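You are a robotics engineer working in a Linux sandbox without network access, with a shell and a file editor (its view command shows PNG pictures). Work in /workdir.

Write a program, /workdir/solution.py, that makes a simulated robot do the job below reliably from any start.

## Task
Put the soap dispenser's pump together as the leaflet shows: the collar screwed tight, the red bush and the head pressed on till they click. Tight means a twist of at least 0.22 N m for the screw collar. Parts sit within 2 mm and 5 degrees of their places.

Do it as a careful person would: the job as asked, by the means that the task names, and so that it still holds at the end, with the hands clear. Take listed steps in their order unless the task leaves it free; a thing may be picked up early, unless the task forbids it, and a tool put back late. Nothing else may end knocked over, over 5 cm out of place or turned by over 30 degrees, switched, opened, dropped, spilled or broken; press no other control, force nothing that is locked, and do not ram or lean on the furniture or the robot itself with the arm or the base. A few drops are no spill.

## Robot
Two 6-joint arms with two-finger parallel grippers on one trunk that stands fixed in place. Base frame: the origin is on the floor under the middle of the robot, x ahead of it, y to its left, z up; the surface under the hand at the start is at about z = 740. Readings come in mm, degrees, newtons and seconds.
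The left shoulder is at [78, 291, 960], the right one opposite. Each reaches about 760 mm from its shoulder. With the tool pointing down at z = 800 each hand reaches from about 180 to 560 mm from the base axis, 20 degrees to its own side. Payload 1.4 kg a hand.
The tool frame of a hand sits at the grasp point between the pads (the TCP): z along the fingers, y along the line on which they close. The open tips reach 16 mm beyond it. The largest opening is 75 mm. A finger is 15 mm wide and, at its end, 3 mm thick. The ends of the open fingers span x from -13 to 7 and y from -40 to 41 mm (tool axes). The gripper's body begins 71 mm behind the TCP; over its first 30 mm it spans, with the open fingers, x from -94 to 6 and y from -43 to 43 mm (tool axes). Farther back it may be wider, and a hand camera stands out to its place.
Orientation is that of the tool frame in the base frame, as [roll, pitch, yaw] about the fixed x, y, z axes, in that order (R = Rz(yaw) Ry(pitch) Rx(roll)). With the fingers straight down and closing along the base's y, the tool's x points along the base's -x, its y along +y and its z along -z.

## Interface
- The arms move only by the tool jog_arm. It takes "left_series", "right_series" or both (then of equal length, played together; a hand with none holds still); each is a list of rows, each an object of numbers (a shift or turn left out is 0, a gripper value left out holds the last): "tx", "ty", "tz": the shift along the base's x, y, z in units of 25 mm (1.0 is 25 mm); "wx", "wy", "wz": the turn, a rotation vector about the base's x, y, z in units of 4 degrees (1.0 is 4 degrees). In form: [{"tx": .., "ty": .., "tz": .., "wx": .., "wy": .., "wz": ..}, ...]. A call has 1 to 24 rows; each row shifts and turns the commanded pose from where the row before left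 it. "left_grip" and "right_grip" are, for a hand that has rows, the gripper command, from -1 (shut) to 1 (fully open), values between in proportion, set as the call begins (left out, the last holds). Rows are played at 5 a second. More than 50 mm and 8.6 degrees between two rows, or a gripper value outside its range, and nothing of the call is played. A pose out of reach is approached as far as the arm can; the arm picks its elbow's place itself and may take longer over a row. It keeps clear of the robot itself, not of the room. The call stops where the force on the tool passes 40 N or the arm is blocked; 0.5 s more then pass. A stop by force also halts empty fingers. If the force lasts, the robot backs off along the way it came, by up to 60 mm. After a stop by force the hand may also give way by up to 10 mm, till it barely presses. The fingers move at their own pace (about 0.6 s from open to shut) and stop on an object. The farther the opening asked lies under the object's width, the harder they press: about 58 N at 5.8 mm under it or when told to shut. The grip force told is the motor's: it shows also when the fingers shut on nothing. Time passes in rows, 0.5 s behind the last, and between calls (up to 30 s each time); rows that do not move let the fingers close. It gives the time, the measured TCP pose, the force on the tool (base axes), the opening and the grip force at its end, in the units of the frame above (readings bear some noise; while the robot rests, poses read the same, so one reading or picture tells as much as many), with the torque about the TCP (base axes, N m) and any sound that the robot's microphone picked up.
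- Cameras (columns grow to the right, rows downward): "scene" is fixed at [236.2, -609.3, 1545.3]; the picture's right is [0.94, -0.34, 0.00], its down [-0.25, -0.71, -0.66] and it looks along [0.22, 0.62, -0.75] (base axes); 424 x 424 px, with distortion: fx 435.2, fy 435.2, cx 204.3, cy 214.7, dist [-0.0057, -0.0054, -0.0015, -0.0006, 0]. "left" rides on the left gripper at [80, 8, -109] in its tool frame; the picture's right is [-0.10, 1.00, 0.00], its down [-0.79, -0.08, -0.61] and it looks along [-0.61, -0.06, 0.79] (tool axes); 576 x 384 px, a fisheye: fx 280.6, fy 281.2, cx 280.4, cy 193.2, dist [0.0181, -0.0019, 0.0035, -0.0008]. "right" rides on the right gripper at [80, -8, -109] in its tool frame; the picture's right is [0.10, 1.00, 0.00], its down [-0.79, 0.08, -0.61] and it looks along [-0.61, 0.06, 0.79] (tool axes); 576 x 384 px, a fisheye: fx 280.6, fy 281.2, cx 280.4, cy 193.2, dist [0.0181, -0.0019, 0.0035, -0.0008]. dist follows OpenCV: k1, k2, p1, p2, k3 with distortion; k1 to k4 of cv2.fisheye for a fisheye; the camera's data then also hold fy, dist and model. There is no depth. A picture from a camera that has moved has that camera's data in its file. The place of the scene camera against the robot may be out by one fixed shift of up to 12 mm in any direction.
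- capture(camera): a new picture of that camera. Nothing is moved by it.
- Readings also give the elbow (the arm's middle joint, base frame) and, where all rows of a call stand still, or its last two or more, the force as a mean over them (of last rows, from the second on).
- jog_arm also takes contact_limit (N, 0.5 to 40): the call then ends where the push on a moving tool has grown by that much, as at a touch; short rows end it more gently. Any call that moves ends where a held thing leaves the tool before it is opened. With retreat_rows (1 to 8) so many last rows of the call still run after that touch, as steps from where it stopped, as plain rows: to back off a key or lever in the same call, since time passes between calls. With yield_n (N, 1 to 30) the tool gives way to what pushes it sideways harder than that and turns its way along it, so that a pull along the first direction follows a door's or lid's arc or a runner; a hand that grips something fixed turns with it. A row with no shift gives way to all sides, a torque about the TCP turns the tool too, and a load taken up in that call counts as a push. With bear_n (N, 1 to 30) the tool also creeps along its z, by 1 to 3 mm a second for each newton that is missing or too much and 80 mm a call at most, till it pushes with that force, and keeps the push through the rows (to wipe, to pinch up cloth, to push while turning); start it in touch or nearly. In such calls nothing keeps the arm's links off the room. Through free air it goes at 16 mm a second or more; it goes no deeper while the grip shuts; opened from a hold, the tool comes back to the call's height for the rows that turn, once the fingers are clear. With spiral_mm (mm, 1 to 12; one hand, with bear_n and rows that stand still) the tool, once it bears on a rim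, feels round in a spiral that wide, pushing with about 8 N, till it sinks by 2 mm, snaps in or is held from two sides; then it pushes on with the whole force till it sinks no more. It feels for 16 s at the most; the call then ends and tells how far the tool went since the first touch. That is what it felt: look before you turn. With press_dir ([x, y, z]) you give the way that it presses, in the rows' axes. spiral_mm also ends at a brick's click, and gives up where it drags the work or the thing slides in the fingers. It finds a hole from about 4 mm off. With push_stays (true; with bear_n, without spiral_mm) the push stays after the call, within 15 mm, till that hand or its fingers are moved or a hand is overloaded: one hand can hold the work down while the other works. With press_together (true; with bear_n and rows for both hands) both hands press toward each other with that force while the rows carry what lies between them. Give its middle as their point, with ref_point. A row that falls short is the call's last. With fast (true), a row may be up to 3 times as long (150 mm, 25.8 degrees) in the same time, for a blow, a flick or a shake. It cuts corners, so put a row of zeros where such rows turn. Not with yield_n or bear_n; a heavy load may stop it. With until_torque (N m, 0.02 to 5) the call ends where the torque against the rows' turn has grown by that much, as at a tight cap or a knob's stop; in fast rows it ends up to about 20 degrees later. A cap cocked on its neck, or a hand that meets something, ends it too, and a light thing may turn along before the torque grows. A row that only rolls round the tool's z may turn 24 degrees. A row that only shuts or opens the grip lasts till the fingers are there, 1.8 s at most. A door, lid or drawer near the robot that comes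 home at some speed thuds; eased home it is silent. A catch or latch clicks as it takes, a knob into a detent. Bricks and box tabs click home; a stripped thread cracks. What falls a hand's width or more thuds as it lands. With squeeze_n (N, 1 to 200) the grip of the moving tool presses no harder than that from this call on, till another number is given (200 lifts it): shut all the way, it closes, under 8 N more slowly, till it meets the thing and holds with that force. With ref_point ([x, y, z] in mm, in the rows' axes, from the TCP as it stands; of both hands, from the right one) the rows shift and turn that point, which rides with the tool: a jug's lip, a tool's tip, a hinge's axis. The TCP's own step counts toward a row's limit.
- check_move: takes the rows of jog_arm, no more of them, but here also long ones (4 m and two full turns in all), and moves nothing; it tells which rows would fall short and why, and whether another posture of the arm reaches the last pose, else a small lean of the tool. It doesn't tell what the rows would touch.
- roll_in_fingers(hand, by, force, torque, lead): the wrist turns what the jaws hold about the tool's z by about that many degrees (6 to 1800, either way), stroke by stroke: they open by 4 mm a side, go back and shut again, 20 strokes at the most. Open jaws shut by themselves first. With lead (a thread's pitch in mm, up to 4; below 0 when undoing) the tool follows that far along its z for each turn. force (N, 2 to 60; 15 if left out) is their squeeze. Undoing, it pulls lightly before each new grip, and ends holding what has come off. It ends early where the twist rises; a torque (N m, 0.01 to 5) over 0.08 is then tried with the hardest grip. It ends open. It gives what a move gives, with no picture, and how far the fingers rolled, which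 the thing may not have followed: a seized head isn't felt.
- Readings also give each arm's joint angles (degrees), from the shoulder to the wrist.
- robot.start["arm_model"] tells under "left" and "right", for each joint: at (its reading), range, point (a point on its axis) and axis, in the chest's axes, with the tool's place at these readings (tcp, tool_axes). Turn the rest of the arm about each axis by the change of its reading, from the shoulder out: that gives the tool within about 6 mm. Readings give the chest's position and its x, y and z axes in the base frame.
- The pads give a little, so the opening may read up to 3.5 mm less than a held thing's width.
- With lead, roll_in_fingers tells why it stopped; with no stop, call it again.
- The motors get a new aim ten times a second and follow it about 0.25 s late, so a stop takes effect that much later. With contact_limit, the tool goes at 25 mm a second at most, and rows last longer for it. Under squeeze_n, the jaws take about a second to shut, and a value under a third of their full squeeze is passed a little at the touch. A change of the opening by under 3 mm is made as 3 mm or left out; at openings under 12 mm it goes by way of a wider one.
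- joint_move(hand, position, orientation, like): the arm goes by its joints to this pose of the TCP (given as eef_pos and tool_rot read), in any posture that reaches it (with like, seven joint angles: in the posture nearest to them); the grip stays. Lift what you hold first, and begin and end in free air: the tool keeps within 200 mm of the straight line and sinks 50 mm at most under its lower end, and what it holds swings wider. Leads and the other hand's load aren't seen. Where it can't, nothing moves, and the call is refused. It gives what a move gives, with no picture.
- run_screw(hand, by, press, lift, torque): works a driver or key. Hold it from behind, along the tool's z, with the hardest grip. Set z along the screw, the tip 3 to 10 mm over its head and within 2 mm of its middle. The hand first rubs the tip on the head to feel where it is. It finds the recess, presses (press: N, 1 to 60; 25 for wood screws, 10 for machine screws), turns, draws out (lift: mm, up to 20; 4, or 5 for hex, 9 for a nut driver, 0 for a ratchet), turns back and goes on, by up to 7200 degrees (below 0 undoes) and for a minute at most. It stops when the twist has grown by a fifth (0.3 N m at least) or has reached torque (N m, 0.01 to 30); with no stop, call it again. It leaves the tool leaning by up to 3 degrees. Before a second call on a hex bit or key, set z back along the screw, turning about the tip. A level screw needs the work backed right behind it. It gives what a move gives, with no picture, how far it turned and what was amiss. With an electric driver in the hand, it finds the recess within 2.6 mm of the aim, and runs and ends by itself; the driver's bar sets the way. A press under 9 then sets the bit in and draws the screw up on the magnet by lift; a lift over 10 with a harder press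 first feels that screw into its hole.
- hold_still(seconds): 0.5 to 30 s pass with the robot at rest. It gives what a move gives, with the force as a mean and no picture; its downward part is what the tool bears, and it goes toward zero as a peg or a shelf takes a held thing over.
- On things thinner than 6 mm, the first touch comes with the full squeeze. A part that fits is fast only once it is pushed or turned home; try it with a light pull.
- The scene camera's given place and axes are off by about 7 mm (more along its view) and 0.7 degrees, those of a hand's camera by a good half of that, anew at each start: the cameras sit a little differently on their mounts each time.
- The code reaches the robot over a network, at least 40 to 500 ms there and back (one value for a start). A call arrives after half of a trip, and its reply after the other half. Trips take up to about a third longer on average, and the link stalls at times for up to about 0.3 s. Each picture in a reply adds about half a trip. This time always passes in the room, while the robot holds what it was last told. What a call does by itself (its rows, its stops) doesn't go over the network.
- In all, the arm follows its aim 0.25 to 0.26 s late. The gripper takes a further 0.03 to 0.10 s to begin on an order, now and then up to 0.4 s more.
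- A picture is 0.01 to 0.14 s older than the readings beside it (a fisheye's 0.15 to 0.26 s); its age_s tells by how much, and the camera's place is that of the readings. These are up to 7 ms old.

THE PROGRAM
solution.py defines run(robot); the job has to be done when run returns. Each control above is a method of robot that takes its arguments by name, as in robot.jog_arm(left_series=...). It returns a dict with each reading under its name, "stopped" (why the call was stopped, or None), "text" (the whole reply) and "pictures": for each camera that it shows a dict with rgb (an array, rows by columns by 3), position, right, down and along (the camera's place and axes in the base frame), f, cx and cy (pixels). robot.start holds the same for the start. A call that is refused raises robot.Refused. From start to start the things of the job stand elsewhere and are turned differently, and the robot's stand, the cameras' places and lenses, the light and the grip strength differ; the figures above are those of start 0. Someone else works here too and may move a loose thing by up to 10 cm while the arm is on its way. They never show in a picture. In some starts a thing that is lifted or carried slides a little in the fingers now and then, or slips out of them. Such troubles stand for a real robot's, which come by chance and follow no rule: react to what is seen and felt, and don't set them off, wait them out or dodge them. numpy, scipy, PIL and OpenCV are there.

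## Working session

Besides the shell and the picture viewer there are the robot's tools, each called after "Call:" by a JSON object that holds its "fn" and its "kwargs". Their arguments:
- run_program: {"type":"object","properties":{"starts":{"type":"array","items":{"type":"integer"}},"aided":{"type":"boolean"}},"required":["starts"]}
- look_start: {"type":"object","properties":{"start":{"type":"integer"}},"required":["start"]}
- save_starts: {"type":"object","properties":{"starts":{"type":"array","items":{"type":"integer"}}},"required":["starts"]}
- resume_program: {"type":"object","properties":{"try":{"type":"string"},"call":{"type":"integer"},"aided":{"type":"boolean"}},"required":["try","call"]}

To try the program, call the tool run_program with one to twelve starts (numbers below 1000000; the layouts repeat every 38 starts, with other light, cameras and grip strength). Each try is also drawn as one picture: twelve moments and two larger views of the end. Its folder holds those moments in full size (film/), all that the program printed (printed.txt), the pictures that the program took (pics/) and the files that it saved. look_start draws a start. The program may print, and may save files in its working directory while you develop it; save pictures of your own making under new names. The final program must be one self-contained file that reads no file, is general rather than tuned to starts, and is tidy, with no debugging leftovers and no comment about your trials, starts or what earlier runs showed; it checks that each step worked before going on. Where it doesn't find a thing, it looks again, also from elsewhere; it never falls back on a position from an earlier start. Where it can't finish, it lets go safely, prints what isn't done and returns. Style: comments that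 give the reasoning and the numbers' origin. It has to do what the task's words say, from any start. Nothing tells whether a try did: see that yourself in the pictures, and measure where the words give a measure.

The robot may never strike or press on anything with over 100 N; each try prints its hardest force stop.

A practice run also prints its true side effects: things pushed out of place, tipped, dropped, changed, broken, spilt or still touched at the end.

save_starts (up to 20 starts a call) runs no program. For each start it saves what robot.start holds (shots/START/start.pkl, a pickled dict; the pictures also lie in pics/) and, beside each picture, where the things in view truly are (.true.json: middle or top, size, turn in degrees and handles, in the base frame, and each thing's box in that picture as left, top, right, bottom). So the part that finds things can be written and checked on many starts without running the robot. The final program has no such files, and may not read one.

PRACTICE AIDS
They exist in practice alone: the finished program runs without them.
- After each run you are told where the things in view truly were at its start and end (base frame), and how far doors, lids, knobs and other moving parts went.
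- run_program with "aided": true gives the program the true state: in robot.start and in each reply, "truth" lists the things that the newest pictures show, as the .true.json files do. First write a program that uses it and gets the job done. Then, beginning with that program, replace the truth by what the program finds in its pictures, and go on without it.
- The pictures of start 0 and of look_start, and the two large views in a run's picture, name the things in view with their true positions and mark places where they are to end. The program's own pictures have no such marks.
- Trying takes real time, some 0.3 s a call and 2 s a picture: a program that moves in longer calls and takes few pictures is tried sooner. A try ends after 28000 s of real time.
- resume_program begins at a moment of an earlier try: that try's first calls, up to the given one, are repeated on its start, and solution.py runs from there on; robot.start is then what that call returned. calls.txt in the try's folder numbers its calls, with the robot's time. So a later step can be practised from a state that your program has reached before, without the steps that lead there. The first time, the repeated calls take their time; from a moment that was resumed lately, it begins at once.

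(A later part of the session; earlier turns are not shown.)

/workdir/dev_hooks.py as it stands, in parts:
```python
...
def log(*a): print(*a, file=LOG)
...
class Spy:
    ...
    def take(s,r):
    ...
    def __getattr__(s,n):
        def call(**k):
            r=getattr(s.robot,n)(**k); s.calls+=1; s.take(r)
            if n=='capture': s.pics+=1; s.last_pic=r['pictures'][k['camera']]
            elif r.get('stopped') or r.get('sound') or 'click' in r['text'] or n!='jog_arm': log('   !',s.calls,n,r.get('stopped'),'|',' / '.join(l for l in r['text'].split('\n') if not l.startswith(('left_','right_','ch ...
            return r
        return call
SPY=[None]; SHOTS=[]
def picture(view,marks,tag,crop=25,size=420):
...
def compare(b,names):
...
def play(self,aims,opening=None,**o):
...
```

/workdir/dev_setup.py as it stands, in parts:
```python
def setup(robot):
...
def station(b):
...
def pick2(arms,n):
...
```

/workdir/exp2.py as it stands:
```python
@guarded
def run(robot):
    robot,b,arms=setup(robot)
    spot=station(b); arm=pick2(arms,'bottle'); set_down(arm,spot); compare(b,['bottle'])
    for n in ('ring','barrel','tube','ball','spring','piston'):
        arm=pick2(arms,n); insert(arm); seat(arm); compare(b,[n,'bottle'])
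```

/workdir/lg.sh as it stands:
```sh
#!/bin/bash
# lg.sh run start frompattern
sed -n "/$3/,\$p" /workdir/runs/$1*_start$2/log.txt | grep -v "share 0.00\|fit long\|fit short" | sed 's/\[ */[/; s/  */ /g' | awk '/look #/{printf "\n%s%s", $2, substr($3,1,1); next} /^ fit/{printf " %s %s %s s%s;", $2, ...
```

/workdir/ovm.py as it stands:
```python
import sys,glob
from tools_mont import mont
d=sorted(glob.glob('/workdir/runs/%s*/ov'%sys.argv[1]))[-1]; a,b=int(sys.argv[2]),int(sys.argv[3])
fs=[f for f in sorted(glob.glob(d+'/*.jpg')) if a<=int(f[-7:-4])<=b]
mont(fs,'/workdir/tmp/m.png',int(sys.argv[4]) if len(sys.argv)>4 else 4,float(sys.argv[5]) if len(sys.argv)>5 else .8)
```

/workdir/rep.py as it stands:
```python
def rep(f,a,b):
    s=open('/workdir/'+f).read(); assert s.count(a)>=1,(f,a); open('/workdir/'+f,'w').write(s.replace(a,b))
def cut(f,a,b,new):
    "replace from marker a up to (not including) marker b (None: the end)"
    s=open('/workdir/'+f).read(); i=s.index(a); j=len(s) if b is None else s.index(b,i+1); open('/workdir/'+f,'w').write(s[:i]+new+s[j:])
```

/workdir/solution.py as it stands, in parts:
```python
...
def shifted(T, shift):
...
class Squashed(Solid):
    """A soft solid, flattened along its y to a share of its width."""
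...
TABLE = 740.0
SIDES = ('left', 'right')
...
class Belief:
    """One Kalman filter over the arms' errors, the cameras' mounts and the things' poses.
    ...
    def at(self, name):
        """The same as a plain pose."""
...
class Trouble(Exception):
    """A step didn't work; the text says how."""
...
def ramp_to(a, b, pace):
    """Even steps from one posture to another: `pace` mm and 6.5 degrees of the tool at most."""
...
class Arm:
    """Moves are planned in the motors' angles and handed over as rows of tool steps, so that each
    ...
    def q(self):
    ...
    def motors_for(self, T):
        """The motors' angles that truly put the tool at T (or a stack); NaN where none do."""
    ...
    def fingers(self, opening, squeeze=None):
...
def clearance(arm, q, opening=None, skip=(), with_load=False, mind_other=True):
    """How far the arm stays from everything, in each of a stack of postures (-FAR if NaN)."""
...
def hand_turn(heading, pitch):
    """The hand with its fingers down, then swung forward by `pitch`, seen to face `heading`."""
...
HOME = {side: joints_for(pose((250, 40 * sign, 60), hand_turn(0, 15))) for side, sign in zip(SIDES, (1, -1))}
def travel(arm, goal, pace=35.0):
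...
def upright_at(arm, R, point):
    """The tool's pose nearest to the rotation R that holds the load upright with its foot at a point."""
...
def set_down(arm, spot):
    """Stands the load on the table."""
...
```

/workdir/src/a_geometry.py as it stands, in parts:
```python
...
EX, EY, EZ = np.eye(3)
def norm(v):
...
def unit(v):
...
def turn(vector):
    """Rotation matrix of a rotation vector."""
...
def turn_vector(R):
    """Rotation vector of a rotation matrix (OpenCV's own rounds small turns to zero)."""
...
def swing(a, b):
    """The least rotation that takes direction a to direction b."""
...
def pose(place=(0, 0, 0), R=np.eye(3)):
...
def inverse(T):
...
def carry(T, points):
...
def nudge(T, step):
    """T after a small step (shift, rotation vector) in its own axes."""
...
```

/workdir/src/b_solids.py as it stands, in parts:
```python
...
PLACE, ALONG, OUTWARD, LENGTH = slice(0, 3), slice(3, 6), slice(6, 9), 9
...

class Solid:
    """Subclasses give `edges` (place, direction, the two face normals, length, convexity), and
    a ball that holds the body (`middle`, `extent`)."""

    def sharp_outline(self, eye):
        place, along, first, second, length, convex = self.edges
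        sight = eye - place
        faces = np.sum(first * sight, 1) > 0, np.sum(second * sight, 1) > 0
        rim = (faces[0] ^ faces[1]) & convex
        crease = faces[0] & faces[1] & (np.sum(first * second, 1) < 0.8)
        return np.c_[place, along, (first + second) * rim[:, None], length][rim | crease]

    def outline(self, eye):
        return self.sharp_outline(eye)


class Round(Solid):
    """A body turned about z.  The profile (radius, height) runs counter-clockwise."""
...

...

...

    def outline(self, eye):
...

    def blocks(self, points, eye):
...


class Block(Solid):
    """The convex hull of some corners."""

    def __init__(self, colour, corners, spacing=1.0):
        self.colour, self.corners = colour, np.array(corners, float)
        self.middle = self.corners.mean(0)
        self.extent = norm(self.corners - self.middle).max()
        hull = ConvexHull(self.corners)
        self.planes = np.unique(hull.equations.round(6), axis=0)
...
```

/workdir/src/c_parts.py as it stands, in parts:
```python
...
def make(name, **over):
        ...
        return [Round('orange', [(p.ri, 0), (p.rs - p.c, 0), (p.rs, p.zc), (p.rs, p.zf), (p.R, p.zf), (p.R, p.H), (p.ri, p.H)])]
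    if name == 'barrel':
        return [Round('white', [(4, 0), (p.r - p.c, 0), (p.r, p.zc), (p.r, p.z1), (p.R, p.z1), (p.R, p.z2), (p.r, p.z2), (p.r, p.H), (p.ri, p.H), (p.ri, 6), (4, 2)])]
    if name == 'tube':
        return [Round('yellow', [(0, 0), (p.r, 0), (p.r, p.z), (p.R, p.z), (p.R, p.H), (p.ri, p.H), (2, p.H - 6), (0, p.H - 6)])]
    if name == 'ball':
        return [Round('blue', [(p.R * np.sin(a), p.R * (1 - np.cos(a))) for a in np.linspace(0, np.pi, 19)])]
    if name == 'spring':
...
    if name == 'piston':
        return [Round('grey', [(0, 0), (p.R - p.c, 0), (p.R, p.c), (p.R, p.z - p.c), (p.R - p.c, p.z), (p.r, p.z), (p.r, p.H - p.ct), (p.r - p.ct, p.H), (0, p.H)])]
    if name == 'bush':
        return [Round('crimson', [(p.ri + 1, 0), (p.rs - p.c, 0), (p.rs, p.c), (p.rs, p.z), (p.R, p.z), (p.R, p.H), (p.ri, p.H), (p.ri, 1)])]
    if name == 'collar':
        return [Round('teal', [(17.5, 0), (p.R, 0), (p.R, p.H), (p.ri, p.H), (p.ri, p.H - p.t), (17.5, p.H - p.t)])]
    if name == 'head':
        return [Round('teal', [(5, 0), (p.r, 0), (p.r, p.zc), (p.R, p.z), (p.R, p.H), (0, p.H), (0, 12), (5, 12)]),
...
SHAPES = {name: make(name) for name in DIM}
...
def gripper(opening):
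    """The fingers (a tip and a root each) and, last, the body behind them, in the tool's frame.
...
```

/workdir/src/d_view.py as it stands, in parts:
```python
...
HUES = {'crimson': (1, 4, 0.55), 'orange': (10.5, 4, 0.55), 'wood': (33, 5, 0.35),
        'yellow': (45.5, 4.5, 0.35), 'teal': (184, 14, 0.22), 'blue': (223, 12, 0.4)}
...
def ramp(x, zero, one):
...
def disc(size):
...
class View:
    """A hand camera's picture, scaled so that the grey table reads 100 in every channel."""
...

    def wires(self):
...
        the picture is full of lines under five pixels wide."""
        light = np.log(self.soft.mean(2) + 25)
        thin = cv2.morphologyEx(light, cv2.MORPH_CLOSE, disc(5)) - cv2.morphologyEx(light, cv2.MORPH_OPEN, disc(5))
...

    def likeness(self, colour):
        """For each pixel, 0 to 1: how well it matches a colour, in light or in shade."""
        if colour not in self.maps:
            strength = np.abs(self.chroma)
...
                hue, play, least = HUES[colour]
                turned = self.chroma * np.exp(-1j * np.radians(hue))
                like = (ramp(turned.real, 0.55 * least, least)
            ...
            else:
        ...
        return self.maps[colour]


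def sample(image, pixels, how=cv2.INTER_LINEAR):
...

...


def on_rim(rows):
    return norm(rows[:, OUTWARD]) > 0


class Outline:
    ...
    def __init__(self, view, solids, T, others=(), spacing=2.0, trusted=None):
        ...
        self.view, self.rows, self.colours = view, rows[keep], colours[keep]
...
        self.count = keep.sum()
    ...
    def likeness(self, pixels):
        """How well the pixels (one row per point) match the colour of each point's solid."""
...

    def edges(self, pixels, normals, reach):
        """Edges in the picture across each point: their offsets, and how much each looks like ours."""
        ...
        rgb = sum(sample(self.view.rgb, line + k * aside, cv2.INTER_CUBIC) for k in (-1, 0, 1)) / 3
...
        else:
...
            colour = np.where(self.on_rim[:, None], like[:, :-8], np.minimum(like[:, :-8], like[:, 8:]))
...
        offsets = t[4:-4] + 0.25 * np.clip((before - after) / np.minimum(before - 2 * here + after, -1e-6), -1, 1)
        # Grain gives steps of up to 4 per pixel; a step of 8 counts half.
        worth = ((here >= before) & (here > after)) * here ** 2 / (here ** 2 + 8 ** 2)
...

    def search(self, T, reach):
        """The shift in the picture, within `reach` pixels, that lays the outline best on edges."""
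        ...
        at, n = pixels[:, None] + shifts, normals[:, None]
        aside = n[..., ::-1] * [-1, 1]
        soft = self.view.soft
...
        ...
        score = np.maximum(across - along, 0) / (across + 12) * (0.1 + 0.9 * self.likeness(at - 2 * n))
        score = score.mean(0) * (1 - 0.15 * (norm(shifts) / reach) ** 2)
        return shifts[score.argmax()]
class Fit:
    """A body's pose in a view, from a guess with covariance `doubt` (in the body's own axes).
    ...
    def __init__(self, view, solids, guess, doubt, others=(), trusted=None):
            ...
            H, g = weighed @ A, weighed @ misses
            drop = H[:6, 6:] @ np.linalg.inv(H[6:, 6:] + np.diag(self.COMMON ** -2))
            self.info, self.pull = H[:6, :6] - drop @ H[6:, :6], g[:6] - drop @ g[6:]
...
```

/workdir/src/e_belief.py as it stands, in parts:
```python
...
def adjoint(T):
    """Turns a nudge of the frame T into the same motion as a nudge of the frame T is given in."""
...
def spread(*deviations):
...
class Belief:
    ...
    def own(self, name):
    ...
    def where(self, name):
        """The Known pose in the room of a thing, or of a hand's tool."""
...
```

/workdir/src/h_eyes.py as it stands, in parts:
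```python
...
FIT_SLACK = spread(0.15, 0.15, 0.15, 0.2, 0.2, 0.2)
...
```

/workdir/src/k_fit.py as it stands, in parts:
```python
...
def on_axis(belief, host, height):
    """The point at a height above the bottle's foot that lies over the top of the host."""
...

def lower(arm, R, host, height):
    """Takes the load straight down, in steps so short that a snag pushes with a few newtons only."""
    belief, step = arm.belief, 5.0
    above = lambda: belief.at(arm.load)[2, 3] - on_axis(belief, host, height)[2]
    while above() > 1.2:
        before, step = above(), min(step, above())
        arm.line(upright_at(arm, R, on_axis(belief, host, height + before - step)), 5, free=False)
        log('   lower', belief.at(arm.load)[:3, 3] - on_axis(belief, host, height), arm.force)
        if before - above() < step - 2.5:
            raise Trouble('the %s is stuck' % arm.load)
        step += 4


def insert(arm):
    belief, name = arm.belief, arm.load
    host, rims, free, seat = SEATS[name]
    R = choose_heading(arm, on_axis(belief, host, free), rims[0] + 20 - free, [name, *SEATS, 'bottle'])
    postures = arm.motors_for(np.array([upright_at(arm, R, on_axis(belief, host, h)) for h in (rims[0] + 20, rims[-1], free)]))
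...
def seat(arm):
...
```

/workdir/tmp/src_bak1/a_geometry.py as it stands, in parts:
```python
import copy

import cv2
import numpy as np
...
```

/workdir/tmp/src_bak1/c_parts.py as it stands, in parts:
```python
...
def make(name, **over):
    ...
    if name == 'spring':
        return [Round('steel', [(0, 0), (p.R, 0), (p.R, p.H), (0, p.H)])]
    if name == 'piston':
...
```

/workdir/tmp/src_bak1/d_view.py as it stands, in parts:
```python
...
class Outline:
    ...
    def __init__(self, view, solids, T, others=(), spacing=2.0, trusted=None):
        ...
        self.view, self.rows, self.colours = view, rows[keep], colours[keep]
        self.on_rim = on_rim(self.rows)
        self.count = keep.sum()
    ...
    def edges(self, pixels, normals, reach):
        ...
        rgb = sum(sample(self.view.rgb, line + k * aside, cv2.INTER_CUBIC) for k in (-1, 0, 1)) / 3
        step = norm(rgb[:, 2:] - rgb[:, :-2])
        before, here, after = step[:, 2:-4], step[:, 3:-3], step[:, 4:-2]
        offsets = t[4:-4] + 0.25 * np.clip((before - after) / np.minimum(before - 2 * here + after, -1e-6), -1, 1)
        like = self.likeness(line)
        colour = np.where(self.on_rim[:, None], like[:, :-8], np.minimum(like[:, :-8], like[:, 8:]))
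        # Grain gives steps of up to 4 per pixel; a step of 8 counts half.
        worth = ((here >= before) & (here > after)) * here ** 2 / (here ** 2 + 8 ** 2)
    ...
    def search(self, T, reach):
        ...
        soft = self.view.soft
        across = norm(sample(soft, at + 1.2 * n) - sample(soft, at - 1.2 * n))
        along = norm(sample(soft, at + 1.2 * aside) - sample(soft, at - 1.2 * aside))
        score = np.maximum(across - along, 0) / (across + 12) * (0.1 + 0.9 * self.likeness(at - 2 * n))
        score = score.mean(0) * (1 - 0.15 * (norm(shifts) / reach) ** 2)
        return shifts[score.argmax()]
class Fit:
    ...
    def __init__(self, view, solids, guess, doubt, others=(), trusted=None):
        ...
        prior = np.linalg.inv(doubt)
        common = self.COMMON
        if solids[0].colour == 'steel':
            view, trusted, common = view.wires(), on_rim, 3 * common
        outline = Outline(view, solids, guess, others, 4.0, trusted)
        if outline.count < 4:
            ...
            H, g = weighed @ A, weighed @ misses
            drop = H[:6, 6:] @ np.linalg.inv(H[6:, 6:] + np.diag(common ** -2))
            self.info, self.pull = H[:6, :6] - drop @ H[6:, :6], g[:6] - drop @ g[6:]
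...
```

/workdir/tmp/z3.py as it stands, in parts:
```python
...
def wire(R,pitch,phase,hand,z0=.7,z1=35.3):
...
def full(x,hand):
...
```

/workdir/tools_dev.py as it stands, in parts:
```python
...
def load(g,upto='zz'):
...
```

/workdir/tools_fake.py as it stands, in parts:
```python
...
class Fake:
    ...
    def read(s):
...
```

View /workdir/tmp/m.png

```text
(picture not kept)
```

```bash
cd /workdir; export OMP_NUM_THREADS=1; cp -r src tmp/src_bak1; cat > tmp/ed.py <<'E'
import sys; sys.path.insert(0,'/workdir')
from rep import *
rep('src/b_solids.py','class Block(Solid):','''class Coil(Round):
    """A right-handed spring with a closed ring at each end.  Its outline is the middle of the
    wire, and it hides nothing."""

    def __init__(self, radius, wire, height, turns):
        super().__init__('steel', [(0, 0), (radius + wire / 2, 0), (radius + wire / 2, height), (0, height)])
        spacing = 0.6 / (2 * np.pi * radius)
        wound = np.arange(-1, turns + 1, spacing)
        P = np.c_[radius * np.cos(2 * np.pi * wound), radius * np.sin(2 * np.pi * wound),
                  np.interp(wound, (0, turns), (wire / 3, height - wire / 2))]
        self.wire = np.c_[P, unit(np.gradient(P, axis=0)), 0 * P, np.full(len(P), 0.6)]

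    def outline(self, eye):
        return self.wire

    def blocks(self, points, eye):
        return np.zeros(len(points), bool)


class Block(Solid):''')
rep('src/c_parts.py',"return [Round('steel', [(0, 0), (p.R, 0), (p.R, p.H), (0, p.H)])]","return [Coil(7.35, 1.4, 36, 7.2)]")
cut('src/d_view.py','    def wires(self):','    def likeness(self, colour):','''    def wires(self):
        """The spring mirrors its surroundings and has no colour of its own.  This is 1 wherever
        the picture is full of lines under five pixels wide."""
        light = np.log(self.soft.mean(2) + 25)
        thin = cv2.morphologyEx(light, cv2.MORPH_CLOSE, disc(5)) - cv2.morphologyEx(light, cv2.MORPH_OPEN, disc(5))
        return cv2.GaussianBlur(cv2.morphologyEx(ramp(thin, 0.02, 0.07), cv2.MORPH_CLOSE, disc(7)), (0, 0), 1.0)

''')
rep('src/d_view.py',"""            if colour in HUES:
                hue,""","""            if colour == 'steel':
                like = self.wires()
            elif colour in HUES:
                hue,""")
rep('src/d_view.py','def on_rim(rows):','''def ridge(before, here, after):
    """By how much a line is lighter, or darker, than both its sides."""
    a, b = (here - before).mean(-1), (here - after).mean(-1)
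    return np.where(a * b > 0, np.minimum(np.abs(a), np.abs(b)), 0)


def on_rim(rows):''')
rep('src/d_view.py',"self.on_rim = on_rim(self.rows)","self.on_rim, self.is_wire = on_rim(self.rows), solids[0].colour == 'steel'")
rep('src/d_view.py',"""        step = norm(rgb[:, 2:] - rgb[:, :-2])
        before, here, after = step[:, 2:-4], step[:, 3:-3], step[:, 4:-2]
        offsets = t[4:-4] + 0.25 * np.clip((before - after) / np.minimum(before - 2 * here + after, -1e-6), -1, 1)
        like = self.likeness(line)
        colour = np.where(self.on_rim[:, None], like[:, :-8], np.minimum(like[:, :-8], like[:, 8:]))
""","""        if self.is_wire:
            step, colour = np.pad(1.5 * ridge(rgb[:, :-8], rgb[:, 4:-4], rgb[:, 8:]), ((0, 0), (1, 1)), 'edge'), 1
        else:
            step, like = norm(rgb[:, 4:-2] - rgb[:, 2:-4]), self.likeness(line)
            colour = np.where(self.on_rim[:, None], like[:, :-8], np.minimum(like[:, :-8], like[:, 8:]))
        before, here, after = step[:, :-2], step[:, 1:-1], step[:, 2:]
        offsets = t[4:-4] + 0.25 * np.clip((before - after) / np.minimum(before - 2 * here + after, -1e-6), -1, 1)
""")
rep('src/d_view.py',"""        across = norm(sample(soft, at + 1.2 * n) - sample(soft, at - 1.2 * n))
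        along = norm(sample(soft, at + 1.2 * aside) - sample(soft, at - 1.2 * aside))
        score = np.maximum(across - along, 0) / (across + 12) * (0.1 + 0.9 * self.likeness(at - 2 * n))
""","""        if self.is_wire:
            across, along = (4 * ridge(*(sample(soft, at + k * way) for k in (-2, 0, 2))) for way in (n, aside))
        else:
            across, along = (norm(sample(soft, at + 1.2 * way) - sample(soft, at - 1.2 * way)) for way in (n, aside))
        score = np.maximum(across - along, 0) / (across + 12) * (0.1 + 0.9 * self.likeness(at - 2 * n))
""")
rep('src/d_view.py',"""        common = self.COMMON
        if solids[0].colour == 'steel':
            view, trusted, common = view.wires(), on_rim, 3 * common
""","")
rep('src/d_view.py',"np.diag(common ** -2)","np.diag(self.COMMON ** -2)")
rep('src/a_geometry.py',"import copy\n\n","")
E
python3 tmp/ed.py; cat > tmp/z4.py <<'E'
import sys; sys.path.insert(0,'/workdir')
from tools_dev import *; load(globals())
rng=np.random.default_rng(0)
for n in (61,62,63,64,65,66):
    d=pickle.load(open('/workdir/runs/018_start16/ov/%03d.pkl'%n,'rb')); v=View(d['pic'],d['grey'])
    T=inverse(d['camera'])@d['things']['spring']
    others=[(gripper(o),inverse(d['camera'])@t) for t,o in d['tools'].values()]
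    for sd in ((1,1,.2,.3,.3),(3,3,.2,.3,.3),(2,.4,2,1,5)):
        if n>63 and sd[0]==3 or n<=63 and sd[0]==2: continue
        F=np.eye(4)
        if n>63:
            tool=d['tools']['right'][0]; y=d['things']['spring'][:3,:3].T@tool[:3,1]; F=pose([0,0,25],swing(EY,y*[1,1,0]))
        R=[]
        for k in range(16):
            e=rng.normal(size=5)*sd; G=nudge(T@F,np.r_[e,0])@inverse(F); Z=pose(R=turn(rng.uniform(0,360)*EZ)); G=G@Z
            A=adjoint(inverse(Z)@F); f=Fit(v,SHAPES['spring'],G,A@spread(*sd,0)@A.T+spread(0,0,0,0,0,60)+FIT_SLACK,others)
            D=inverse(T@F)@f.T
            R.append(np.r_[carry(D,[0,0,0])[:3]+F[:3,3],turn_vector(swing(EZ,D[:3,2]))[:2],f.share,f.surprise,f.count])
        R=np.array(R); print(n,sd,'foot,tilt,share,surprise,count: mean',R.mean(0),'sd',R.std(0)[:6])
E
python3 tmp/z4.py
```

```text
61 (1, 1, 0.2, 0.3, 0.3) foot,tilt,share,surprise,count: mean [  0.22   0.28  -0.11   0.21  -0.08   0.79   2.63 312.56] sd [0.45 0.8  0.21 0.37 0.18 0.03]
61 (3, 3, 0.2, 0.3, 0.3) foot,tilt,share,surprise,count: mean [ -0.36   0.84  -0.14   0.17  -0.04   0.77   2.51 310.94] sd [1.26 1.6  0.18 0.48 0.53 0.05]
62 (1, 1, 0.2, 0.3, 0.3) foot,tilt,share,surprise,count: mean [  0.35  -0.06  -0.16  -0.02  -0.21   0.76   2.72 341.69] sd [0.48 0.73 0.31 0.44 0.43 0.03]
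62 (3, 3, 0.2, 0.3, 0.3) foot,tilt,share,surprise,count: mean [ -0.97   1.05   0.11  -0.32   0.45   0.76   2.71 339.19] sd [1.25 1.74 0.33 0.3  0.44 0.03]
63 (1, 1, 0.2, 0.3, 0.3) foot,tilt,share,surprise,count: mean [ -0.1    0.26   0.21   0.49   0.74   0.8    3.33 360.12] sd [0.61 0.78 0.27 0.22 0.16 0.03]
63 (3, 3, 0.2, 0.3, 0.3) foot,tilt,share,surprise,count: mean [ -0.51   0.93   0.03   0.41   0.64   0.79   3.21 357.38] sd [0.95 1.02 0.25 0.35 0.37 0.02]
64 (1, 1, 0.2, 0.3, 0.3) foot,tilt,share,surprise,count: mean [  0.76   0.32  -0.3   -0.22   0.2    0.8    2.52 358.88] sd [0.57 0.23 0.29 0.29 0.39 0.02]
64 (2, 0.4, 2, 1, 5) foot,tilt,share,surprise,count: mean [  2.11   0.27  -0.76  -0.22  -0.47   0.76   2.77 356.  ] sd [1.53 0.67 2.86 0.72 3.83 0.05]
65 (1, 1, 0.2, 0.3, 0.3) foot,tilt,share,surprise,count: mean [ -0.5    0.51  -0.05   0.5   -0.3    0.72   2.75 107.62] sd [1.05 1.42 0.14 0.29 0.38 0.04]
65 (2, 0.4, 2, 1, 5) foot,tilt,share,surprise,count: mean [ -0.6    0.32  -3.03   1.75  -2.22   0.73   2.87 118.62] sd [0.98 0.68 2.29 0.98 4.06 0.05]
66 (1, 1, 0.2, 0.3, 0.3) foot,tilt,share,surprise,count: mean [ -0.28   0.16  -0.17  -0.16  -0.56   0.86   2.63 363.62] sd [0.76 0.14 0.24 0.24 0.42 0.01]
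66 (2, 0.4, 2, 1, 5) foot,tilt,share,surprise,count: mean [  0.31   0.07  -1.41   0.03  -0.25   0.83   2.33 358.12] sd [2.   0.63 1.54 0.97 6.26 0.02]
```

```bash
cd /workdir; export OMP_NUM_THREADS=1; cat > tmp/ed.py <<'E'
import sys; sys.path.insert(0,'/workdir')
from rep import *
cut('src/b_solids.py','class Coil(Round):','class Block(Solid):','''class Coil(Round):
    """A spring.  It hides nothing, and its outline runs along the middle of the wire."""

    def __init__(self, radius, low, high):
        super().__init__('steel', [(0, low), (radius, low), (radius, high), (0, high)])

    def outline(self, eye):
        rows = super().outline(eye)
        return rows[on_rim(rows)]

    def blocks(self, points, eye):
        return np.zeros(len(points), bool)


''')
rep('src/c_parts.py',"Coil(7.35, 1.4, 36, 7.2)","Coil(7.4, 0.5, 35.3)")
cut('src/d_view.py','    def edges(self, pixels, normals, reach):','    def search(self, T, reach):','''    def wire_contrast(self, at, normals):
        """How much the pixels (one row per point) look like the spring's outline.  At its ends that
        is a thin line.  At its sides it is where the ripple of the turns, along the axis, stops."""
        light, n = self.view.soft.mean(2), normals[:, None]
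        aside = n[..., ::-1] * [-1, 1]
        out = 1.5 * ridge(*(sample(light, at + k * n) for k in (-2.2, 0, 2.2)))
        side = np.abs(self.rows[:, 5]) > 0.9
        if side.any():
            ripple = []
            for out_by in (-1.2, 2.2):
                line = np.array([sample(light, (at + out_by * n + k * aside)[side]) for k in range(-8, 9)])
                ripple.append(np.log(0.5 + ridge(line[:-6], line[3:-3], line[6:]).mean(0)))
            out[side] = 12 * np.maximum(ripple[0] - ripple[1], 0)
        return out

    def edges(self, pixels, normals, reach):
        """Edges in the picture across each point: their offsets, and how much each looks like ours."""
        t = np.arange(-reach - 2, reach + 2.1, 0.5)
        line = pixels[:, None] + normals[:, None] * t[:, None]
        if self.is_wire:
            step, colour = self.wire_contrast(line[:, 3:-3], normals), 1
        else:
            aside = (normals[:, ::-1] * [-1, 1])[:, None]
            rgb = sum(sample(self.view.rgb, line + k * aside, cv2.INTER_CUBIC) for k in (-1, 0, 1)) / 3
            step, like = norm(rgb[:, 4:-2] - rgb[:, 2:-4]), self.likeness(line)
            colour = np.where(self.on_rim[:, None], like[:, :-8], np.minimum(like[:, :-8], like[:, 8:]))
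        before, here, after = step[:, :-2], step[:, 1:-1], step[:, 2:]
        offsets = t[4:-4] + 0.25 * np.clip((before - after) / np.minimum(before - 2 * here + after, -1e-6), -1, 1)
        # Grain gives steps of up to 4 per pixel; a step of 8 counts half.
        worth = ((here >= before) & (here > after)) * here ** 2 / (here ** 2 + 8 ** 2)
        return offsets, worth * (0.1 + 0.9 * colour)

''')
cut('src/d_view.py',"        aside = n[..., ::-1] * [-1, 1]\n        soft = self.view.soft","        score = score.mean(0)",'''        if self.is_wire:
            across, along = self.wire_contrast(at, normals), 0
        else:
            across, along = (norm(sample(self.view.soft, at + 1.2 * way) - sample(self.view.soft, at - 1.2 * way))
                             for way in (n, n[..., ::-1] * [-1, 1]))
        score = np.maximum(across - along, 0) / (across + 12) * (0.1 + 0.9 * self.likeness(at - 2 * n))
''')
rep('src/d_view.py',"(here - before).mean(-1), (here - after).mean(-1)","here - before, here - after")
rep('src/d_view.py','''def on_rim(rows):
    return norm(rows[:, OUTWARD]) > 0


''','')
rep('src/b_solids.py','class Solid:','''def on_rim(rows):
    return norm(rows[:, OUTWARD]) > 0


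class Solid:''')
E
python3 tmp/ed.py; python3 tmp/z4.py
```

```text
61 (1, 1, 0.2, 0.3, 0.3) foot,tilt,share,surprise,count: mean [ 0.08 -0.62  0.01 -0.23  0.18  0.69  1.91 63.75] sd [0.22 0.18 0.17 0.29 0.21 0.06]
61 (3, 3, 0.2, 0.3, 0.3) foot,tilt,share,surprise,count: mean [ 0.48 -1.39 -0.03 -0.2   0.17  0.71  1.56 63.69] sd [0.82 0.87 0.22 0.28 0.28 0.04]
62 (1, 1, 0.2, 0.3, 0.3) foot,tilt,share,surprise,count: mean [-0.3  -0.11 -0.17  0.1   0.07  0.79  1.65 74.25] sd [0.24 0.25 0.18 0.42 0.4  0.03]
62 (3, 3, 0.2, 0.3, 0.3) foot,tilt,share,surprise,count: mean [-0.12 -0.35  0.06 -0.11  0.13  0.8   1.52 74.44] sd [0.22 0.16 0.17 0.28 0.25 0.03]
63 (1, 1, 0.2, 0.3, 0.3) foot,tilt,share,surprise,count: mean [-0.14  0.03  0.07  0.09 -0.04  0.81  1.49 81.25] sd [0.11 0.25 0.19 0.34 0.11 0.02]
63 (3, 3, 0.2, 0.3, 0.3) foot,tilt,share,surprise,count: mean [-0.17  0.19 -0.05  0.23 -0.11  0.82  1.47 81.19] sd [0.13 0.24 0.11 0.36 0.22 0.02]
64 (1, 1, 0.2, 0.3, 0.3) foot,tilt,share,surprise,count: mean [ 0.18  0.44 -0.1  -0.13  0.16  0.83  1.55 81.69] sd [0.17 0.31 0.18 0.38 0.19 0.04]
64 (2, 0.4, 2, 1, 5) foot,tilt,share,surprise,count: mean [ 0.23  0.14  0.14  0.08 -0.93  0.78  1.63 81.56] sd [1.33 0.24 1.96 0.74 2.32 0.08]
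65 (1, 1, 0.2, 0.3, 0.3) foot,tilt,share,surprise,count: mean [-0.21  0.4   0.01  0.05  0.26  0.71  1.32 35.69] sd [0.53 1.74 0.21 0.32 0.26 0.04]
65 (2, 0.4, 2, 1, 5) foot,tilt,share,surprise,count: mean [-0.53 -0.03 -3.51  0.12 -1.6   0.79  2.28 41.94] sd [1.1  0.53 1.93 0.87 5.89 0.08]
66 (1, 1, 0.2, 0.3, 0.3) foot,tilt,share,surprise,count: mean [-0.29  0.29 -0.09 -1.07 -0.17  0.93  3.55 82.38] sd [0.14 0.04 0.19 0.16 0.13 0.03]
66 (2, 0.4, 2, 1, 5) foot,tilt,share,surprise,count: mean [-0.09  0.09 -0.46 -0.71 -1.33  0.86  2.3  81.  ] sd [3.17 0.43 1.86 1.19 6.22 0.09]
```

```bash
cd /workdir; export OMP_NUM_THREADS=1; cat > tmp/ed.py <<'E'
import sys; sys.path.insert(0,'/workdir')
from rep import *
cut('src/k_fit.py','def lower(arm, R, host, height):','def insert(arm):','''def lower(arm, R, host, height):
    """Takes the load straight down, in steps so short that a snag pushes with a few newtons only."""
    belief = arm.belief
    above = lambda: belief.at(arm.load)[2, 3] - on_axis(belief, host, height)[2]
    for step in (5, 9, 13, 17, 21, 21, 21):
        before = above()
        if before < 1.2:
            return
        arm.line(upright_at(arm, R, on_axis(belief, host, height + max(before - step, 0))), 5, free=False)
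        log('   lower', belief.at(arm.load)[:3, 3] - on_axis(belief, host, height), arm.force)
        if above() < 3:
            return
        if before - above() < min(step, before) - 2.5:
            raise Trouble('the %s is stuck' % arm.load)


''')
rep('src/d_view.py',"np.diag(self.COMMON ** -2)","np.diag((self.COMMON * (1 + 2 * outline.is_wire)) ** -2)")
rep('dev_hooks.py',"""            r=getattr(s.robot,n)(**k); s.calls+=1; s.take(r)
""","""            if s.calls>BUDGET[0]: raise SystemError('call budget')
            r=getattr(s.robot,n)(**k); s.calls+=1; s.take(r)
""")
rep('dev_hooks.py',"SPY=[None];","BUDGET=[700]; SPY=[None];")
open('/workdir/dev_setup.py','a').write('''
import base64, zlib
def checkpoint(arms,tag):
    b=arms[0].belief; sq={n:s[0].scale[1] for n,s in b.shapes.items() if isinstance(s[0],Squashed)}
    pickle.dump(dict(b={k:v for k,v in b.__dict__.items() if k!='shapes'},sq=sq,calls=SPY[0].calls,pics=SPY[0].pics,truth=SPY[0].truth,
        arms=[{k:v for k,v in a.__dict__.items() if k not in('robot','belief','other','reply')} for a in arms]),open('ck_%s.pkl'%tag,'wb')); log('CHECKPOINT',tag,'call',SPY[0].calls)
def restore(robot):
    d=pickle.loads(zlib.decompress(base64.b64decode(CK))); robot=SPY[0]=Spy(robot); robot.calls,robot.pics=d['calls'],d['pics']; robot.truth={**d['truth'],**robot.truth}
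    b=Belief(SHAPES); b.__dict__.update(d['b'])
    for n,s in d['sq'].items(): b.shapes[n]=[Squashed(SHAPES[n][0],s)]
    arms=[Arm.__new__(Arm) for _ in SIDES]
    for a,o,s in zip(arms,arms[::-1],d['arms']): a.__dict__.update(s); a.robot,a.belief,a.other,a.reply=robot,b,o,robot.start
    return robot,b,arms
''')
open('/workdir/build.py','w').write('''import sys,glob,base64,zlib,pickle
s=''.join(open(f).read() for f in sorted(glob.glob('/workdir/src/*.py')))
for f in sys.argv[1:]:
    if f.endswith('.pkl'):
        raw=open(f,'rb').read(); s+='\\nCK=%r\\n'%base64.b64encode(zlib.compress(raw)); print('resume at call',pickle.loads(raw)['calls'])
    else: s+=open(f).read()
open('/workdir/solution.py','w').write(s); compile(s,'solution.py','exec'); print(len(s.split('\\n')),'lines')
''')
open('/workdir/exp2.py','w').write('''
def ktest(arms,spot):
    arm=arms[0]
    for hd,pt in ((-45,0),(30,35),(-120,10)):
        T=pose([*spot,TABLE+16],hand_turn(hd,pt)); q=arm.motors_for(shifted(T,30*EZ))
        if not clearance(arm,q[None],0)[0]>8: continue
        arm.fingers(0); travel(arm,q); arm.line(T); print('#',file=FL)
        for d in ((0,0,-8),(0,0,-16),(0,0,-24),(5,0,-24),(-5,0,-24),(0,5,-24),(0,-5,-24)):
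            a=arm.motors_for(shifted(T,d))+arm.bias; arm.play([(a+arm.aim)/2,a,a,a,a]); log('K',hd,pt,d,arm.tool[:3,3],arm.force,arm.aim-arm.q)
        print('#',file=FL); a=arm.motors_for(shifted(T,30*EZ))+arm.bias; arm.play(ramp_to(arm.aim,a,10))
    arm.fingers(75); travel(arm,HOME[arm.side])
@guarded
def run(robot):
    robot,b,arms=setup(robot)
    spot=station(b); ktest(arms,spot); arm=pick2(arms,'bottle'); set_down(arm,spot); compare(b,['bottle']); checkpoint(arms,'bottle')
    for n in ('ring','barrel','tube','ball','spring','piston','bush'):
        arm=pick2(arms,n); insert(arm)
        if n!='bush': seat(arm)
        compare(b,[n,'bottle']); checkpoint(arms,n)
''')
E
python3 tmp/ed.py; python3 build.py dev_hooks.py dev_setup.py exp2.py
```

```text
1584 lines
```

Call:
{"fn": "run_program", "kwargs": {"starts": [4,16], "aided": true}}

```text
start 4: the program ran to its end; ended at 146 s after 82 calls; force stops 0; side effects: none; picture: runs/019_start4/film.png
truly, at the start (base frame, mm): soap dispenser middle [516.0, -29.0, 811.0], turned 96.0 degrees; seal ring middle [569.0, -213.0, 745.0], turned 28.0 degrees; pump barrel middle [554.0, 174.0, 780.0], turned 119.0 degrees; dip tube middle [448.0, -413.0, 789.0], turned -83.0 degrees; valve ball middle [354.0, 80.0, 746.0], turned 103.0 degrees; pump spring middle [379.0, -86.0, 758.0], turned -132.0 degrees; pump piston middle [441.0, -350.0, 785.0], turned -83.0 degrees; guide bush middle [436.0, 31.0, 747.0], turned 68.0 degrees; screw collar middle [559.0, -126.0, 751.0], turned -116.0 degrees; pump head middle [478.0, 106.0, 765.0], turned 52.0 degrees; drying board middle [434.0, -286.0, 777.0], turned -83.0 degrees; drying board middle [436.0, 173.0, 771.0], turned -88.0 degrees
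truly, at the end (base frame, mm): soap dispenser middle [337.0, -13.0, 811.0], turned 102.0 degrees; seal ring middle [571.0, -213.0, 745.0], turned 26.0 degrees; pump barrel middle [554.0, 174.0, 780.0], turned 119.0 degrees; dip tube middle [448.0, -413.0, 789.0], turned -83.0 degrees; pump spring middle [379.0, -86.0, 758.0], turned -132.0 degrees; pump piston middle [441.0, -350.0, 785.0], turned -83.0 degrees; guide bush middle [436.0, 31.0, 747.0], turned 68.0 degrees; screw collar middle [559.0, -126.0, 751.0], turned -116.0 degrees; pump head middle [478.0, 106.0, 765.0], turned 52.0 degrees; drying board middle [434.0, -286.0, 777.0], turned -83.0 degrees; leaflet middle [734.0, -112.0, 873.0], turned -85.0 degrees; drying board middle [436.0, 173.0, 771.0], turned -88.0 degrees
FAILED    try: return pick(arms,n)
                ~~~~^^^^^^^^
  File "solution.py", line 1290, in pick
    raise Trouble('the %s did not come along' % name)
<run_path>.Trouble: the ring did not come along

start 16: the program ran to its end; ended at 54 s after 29 calls; force stops 0; side effects: none; picture: runs/019_start16/film.png
truly, at the start (base frame, mm): soap dispenser middle [532.0, 15.0, 811.0], turned -86.0 degrees; seal ring middle [415.0, -35.0, 745.0], turned -110.0 degrees; pump barrel middle [460.0, 367.0, 780.0], turned 98.0 degrees; dip tube middle [460.0, -398.0, 789.0], turned -90.0 degrees; valve ball middle [367.0, 272.0, 746.0], turned 18.0 degrees; pump spring middle [534.0, -378.0, 758.0], turned -132.0 degrees; pump piston middle [461.0, -334.0, 785.0], turned -90.0 degrees; guide bush middle [366.0, -207.0, 747.0], turned -112.0 degrees; screw collar middle [498.0, -209.0, 763.0], turned 11.0 degrees; pump head middle [378.0, 24.0, 753.0],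 turned -91.0 degrees; drying board middle [455.0, 200.0, 771.0], turned -90.0 degrees; drying board middle [461.0, -270.0, 777.0], turned -90.0 degrees
truly, at the end (base frame, mm): soap dispenser middle [532.0, 15.0, 811.0], turned -86.0 degrees; seal ring middle [415.0, -35.0, 745.0], turned -110.0 degrees; pump barrel middle [460.0, 367.0, 780.0], turned 98.0 degrees; dip tube middle [460.0, -398.0, 789.0], turned -90.0 degrees; valve ball middle [367.0, 272.0, 746.0], turned 18.0 degrees; pump spring middle [534.0, -378.0, 758.0], turned -132.0 degrees; pump piston middle [461.0, -334.0, 785.0], turned -90.0 degrees; guide bush middle [366.0, -207.0, 747.0], turned -112.0 degrees; screw collar middle [498.0, -209.0, 763.0], turned 11.0 degrees; pump head middle [378.0, 24.0, 753.0], turned -91.0 degrees; drying board middle [455.0, 200.0, 771.0], turned -90.0 degrees; drying board middle [461.0, -270.0, 777.0], turned -90.0 degrees
FAILED FL)
                    ~~~~~~^^^^^^^
  File "solution.py", line 1075, in travel
    raise Trouble('the %s arm stopped: %s' % (arm.side, stopped))
<run_path>.Trouble: the left arm stopped: fell short
```

```bash
cd /workdir; export OMP_NUM_THREADS=1; grep -h "^K\|SHORT\|!" runs/019_start*/log.txt | cut -c1-600; ./lg.sh 019 4 "^pick ring"; python3 ovm.py 019_start4 13 20 4 .8
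```

```text
K -45 0 (0, 0, -8) [309.87 -11.09 758.41] [-0.32  0.01  4.75] [ 0.01  1.47  0.04 -1.35 -0.06 -0.05]
K -45 0 (0, 0, -16) [309.93 -11.17 758.11] [-1.5   1.75  8.18] [-0.01  2.46  0.17 -2.43 -0.05 -0.01]
K -45 0 (0, 0, -24) [309.95 -11.2  757.42] [-2.2   2.74 11.09] [-0.03  3.36  0.34 -3.59 -0.07 -0.05]
K -45 0 (5, 0, -24) [310.4  -11.01 757.07] [-3.43  3.12 11.29] [ 0.31  3.38  0.03 -3.89 -0.12  0.4 ]
K -45 0 (-5, 0, -24) [309.32 -11.19 757.14] [ 2.48 -1.28 11.39] [-0.35  2.9   1.32 -4.02 -0.15 -0.53]
K -45 0 (0, 5, -24) [309.79 -10.75 757.03] [ 1.13 -2.53 11.34] [ 0.26  2.98  1.19 -3.72 -0.08  0.32]
K -45 0 (0, -5, -24) [310.02 -11.64 757.14] [-2.82  4.87 11.16] [-0.29  3.27  0.22 -4.19 -0.18 -0.44]
SHORT left [-60.2   39.24  99.48  39.84 -34.46 -87.83] [-56.85  43.27  92.8   42.79 -21.12 -56.02] [ -9.18  -7.62 101.93  70.66  -2.49  -8.78] t: 53.7
K -45 0 (0, 0, -8) [339.95 -10.61 758.76] [-2.13  2.43  4.98] [-0.02  1.3   0.45 -1.84  0.03  0.07]
K -45 0 (0, 0, -16) [339.74 -10.38 758.42] [-2.58  2.77  7.74] [-0.02  2.22  0.6  -2.95  0.02  0.06]
K -45 0 (0, 0, -24) [339.61 -10.28 758.06] [-2.17  2.8  10.69] [ 0.02  3.17  0.69 -3.98 -0.    0.02]
K -45 0 (5, 0, -24) [340.01 -10.5  758.04] [-3.99  3.24 10.41] [ 0.24  3.21  0.46 -4.41 -0.    0.41]
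K -45 0 (-5, 0, -24) [338.8  -10.85 758.1 ] [ 2.47 -1.7  11.25] [-0.32  2.72  1.74 -4.36  0.04 -0.44]
K -45 0 (0, 5, -24) [339.47  -9.89 757.86] [ 1.11 -2.19 11.37] [ 0.19  2.66  1.84 -4.41 -0.03  0.35]
K -45 0 (0, -5, -24) [339.2  -11.41 758.01] [-3.4   4.72 10.7 ] [-0.25  2.92  0.93 -4.91  0.01 -0.39]
K 30 35 (0, 0, -8) [340.68 -11.95 758.87] [-1.7   1.07  5.75] [ 0.12  1.44  0.51 -1.78  0.1  -0.06]
K 30 35 (0, 0, -16) [340.67 -11.71 758.68] [-3.26  2.96  8.64] [ 0.03  2.54  0.63 -2.93  0.14 -0.26]
K 30 35 (0, 0, -24) [340.91 -11.37 757.7 ] [-4.99  4.53 12.4 ] [ 0.44  3.35  0.78 -4.1   1.19 -0.24]
K 30 35 (5, 0, -24) [341.06 -11.32 757.77] [-6.35  3.55 12.87] [ 0.99  3.68  0.13 -4.06  1.25 -0.43]
K 30 35 (-5, 0, -24) [340.19 -11.75 757.67] [-2.1  -0.61 12.04] [ 0.33  2.93  1.31 -3.78  2.11 -1.13]
K 30 35 (0, 5, -24) [340.08 -11.39 757.38] [-3.92 -1.99 13.  ] [ 1.24  2.86  1.54 -4.17  2.17 -0.38]
K 30 35 (0, -5, -24) [340.61 -12.1  757.79] [-4.72  4.92 12.19] [ 0.52  3.43  0.28 -4.13  2.18 -1.21]
K -120 10 (0, 0, -8) [339.17  -9.91 759.27] [-2.31  2.69  6.  ] [ 0.15  1.74  0.33 -2.1   0.11  0.48]
K -120 10 (0, 0, -16) [338.87  -9.92 758.58] [-2.64  3.1   9.34] [ 0.19  2.67  0.57 -3.32  0.14  0.49]
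K -120 10 (0, 0, -24) [338.7   -9.92 758.15] [-2.92  3.3  12.78] [ 0.19  3.71  0.68 -4.45  0.14  0.58]
K -120 10 (5, 0, -24) [339.04 -10.31 758.15] [-5.7   3.96 13.25] [ 0.51  3.66  0.74 -5.11  0.16  0.99]
K -120 10 (-5, 0, -24) [337.3  -11.07 757.81] [ 0.08  0.08 13.57] [ 0.02  3.11  1.86 -5.02  0.49  0.67]
K -120 10 (0, 5, -24) [337.96 -10.   757.75] [-1.74 -0.86 13.64] [ 0.6   3.32  1.48 -4.42  0.5   1.49]
K -120 10 (0, -5, -24) [338.3  -10.97 757.95] [-4.11  4.78 13.46] [ 0.    3.72  0.51 -4.96  0.48  0.81]

pick ring right opening 46.8 pitch 20
#13r ring 195 0.99 s2.3;
#14r ring 217 0.99 s1.6;
#15r ring 228 0.99 s0.8;
 at grip True [0.82 0.04 0.04 0.07 0.18 -0.02]
 shut 23.2 1.6
#16r ring 188 0.08 s5.3; ring* 160 0.22 s5.0;
TROUBLE the ring did not come along
Traceback (most recent call last):
 File "solution.py", line 1538, in run
 try: f(robot)
 ~^^^^^^^
 File "solution.py", line 1581, in run
 arm=pick2(arms,n); insert(arm)
 File "solution.py", line 1547, in pick2
 try: return pick(arms,n)
 ~~~~^^^^^^^^
 File "solution.py", line 1290, in pick
 raise Trouble('the %s did not come along' % name)
<run_path>.Trouble: the ring did not come along

time 80.64064621925354 calls 82 cpu 9.18287604
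```

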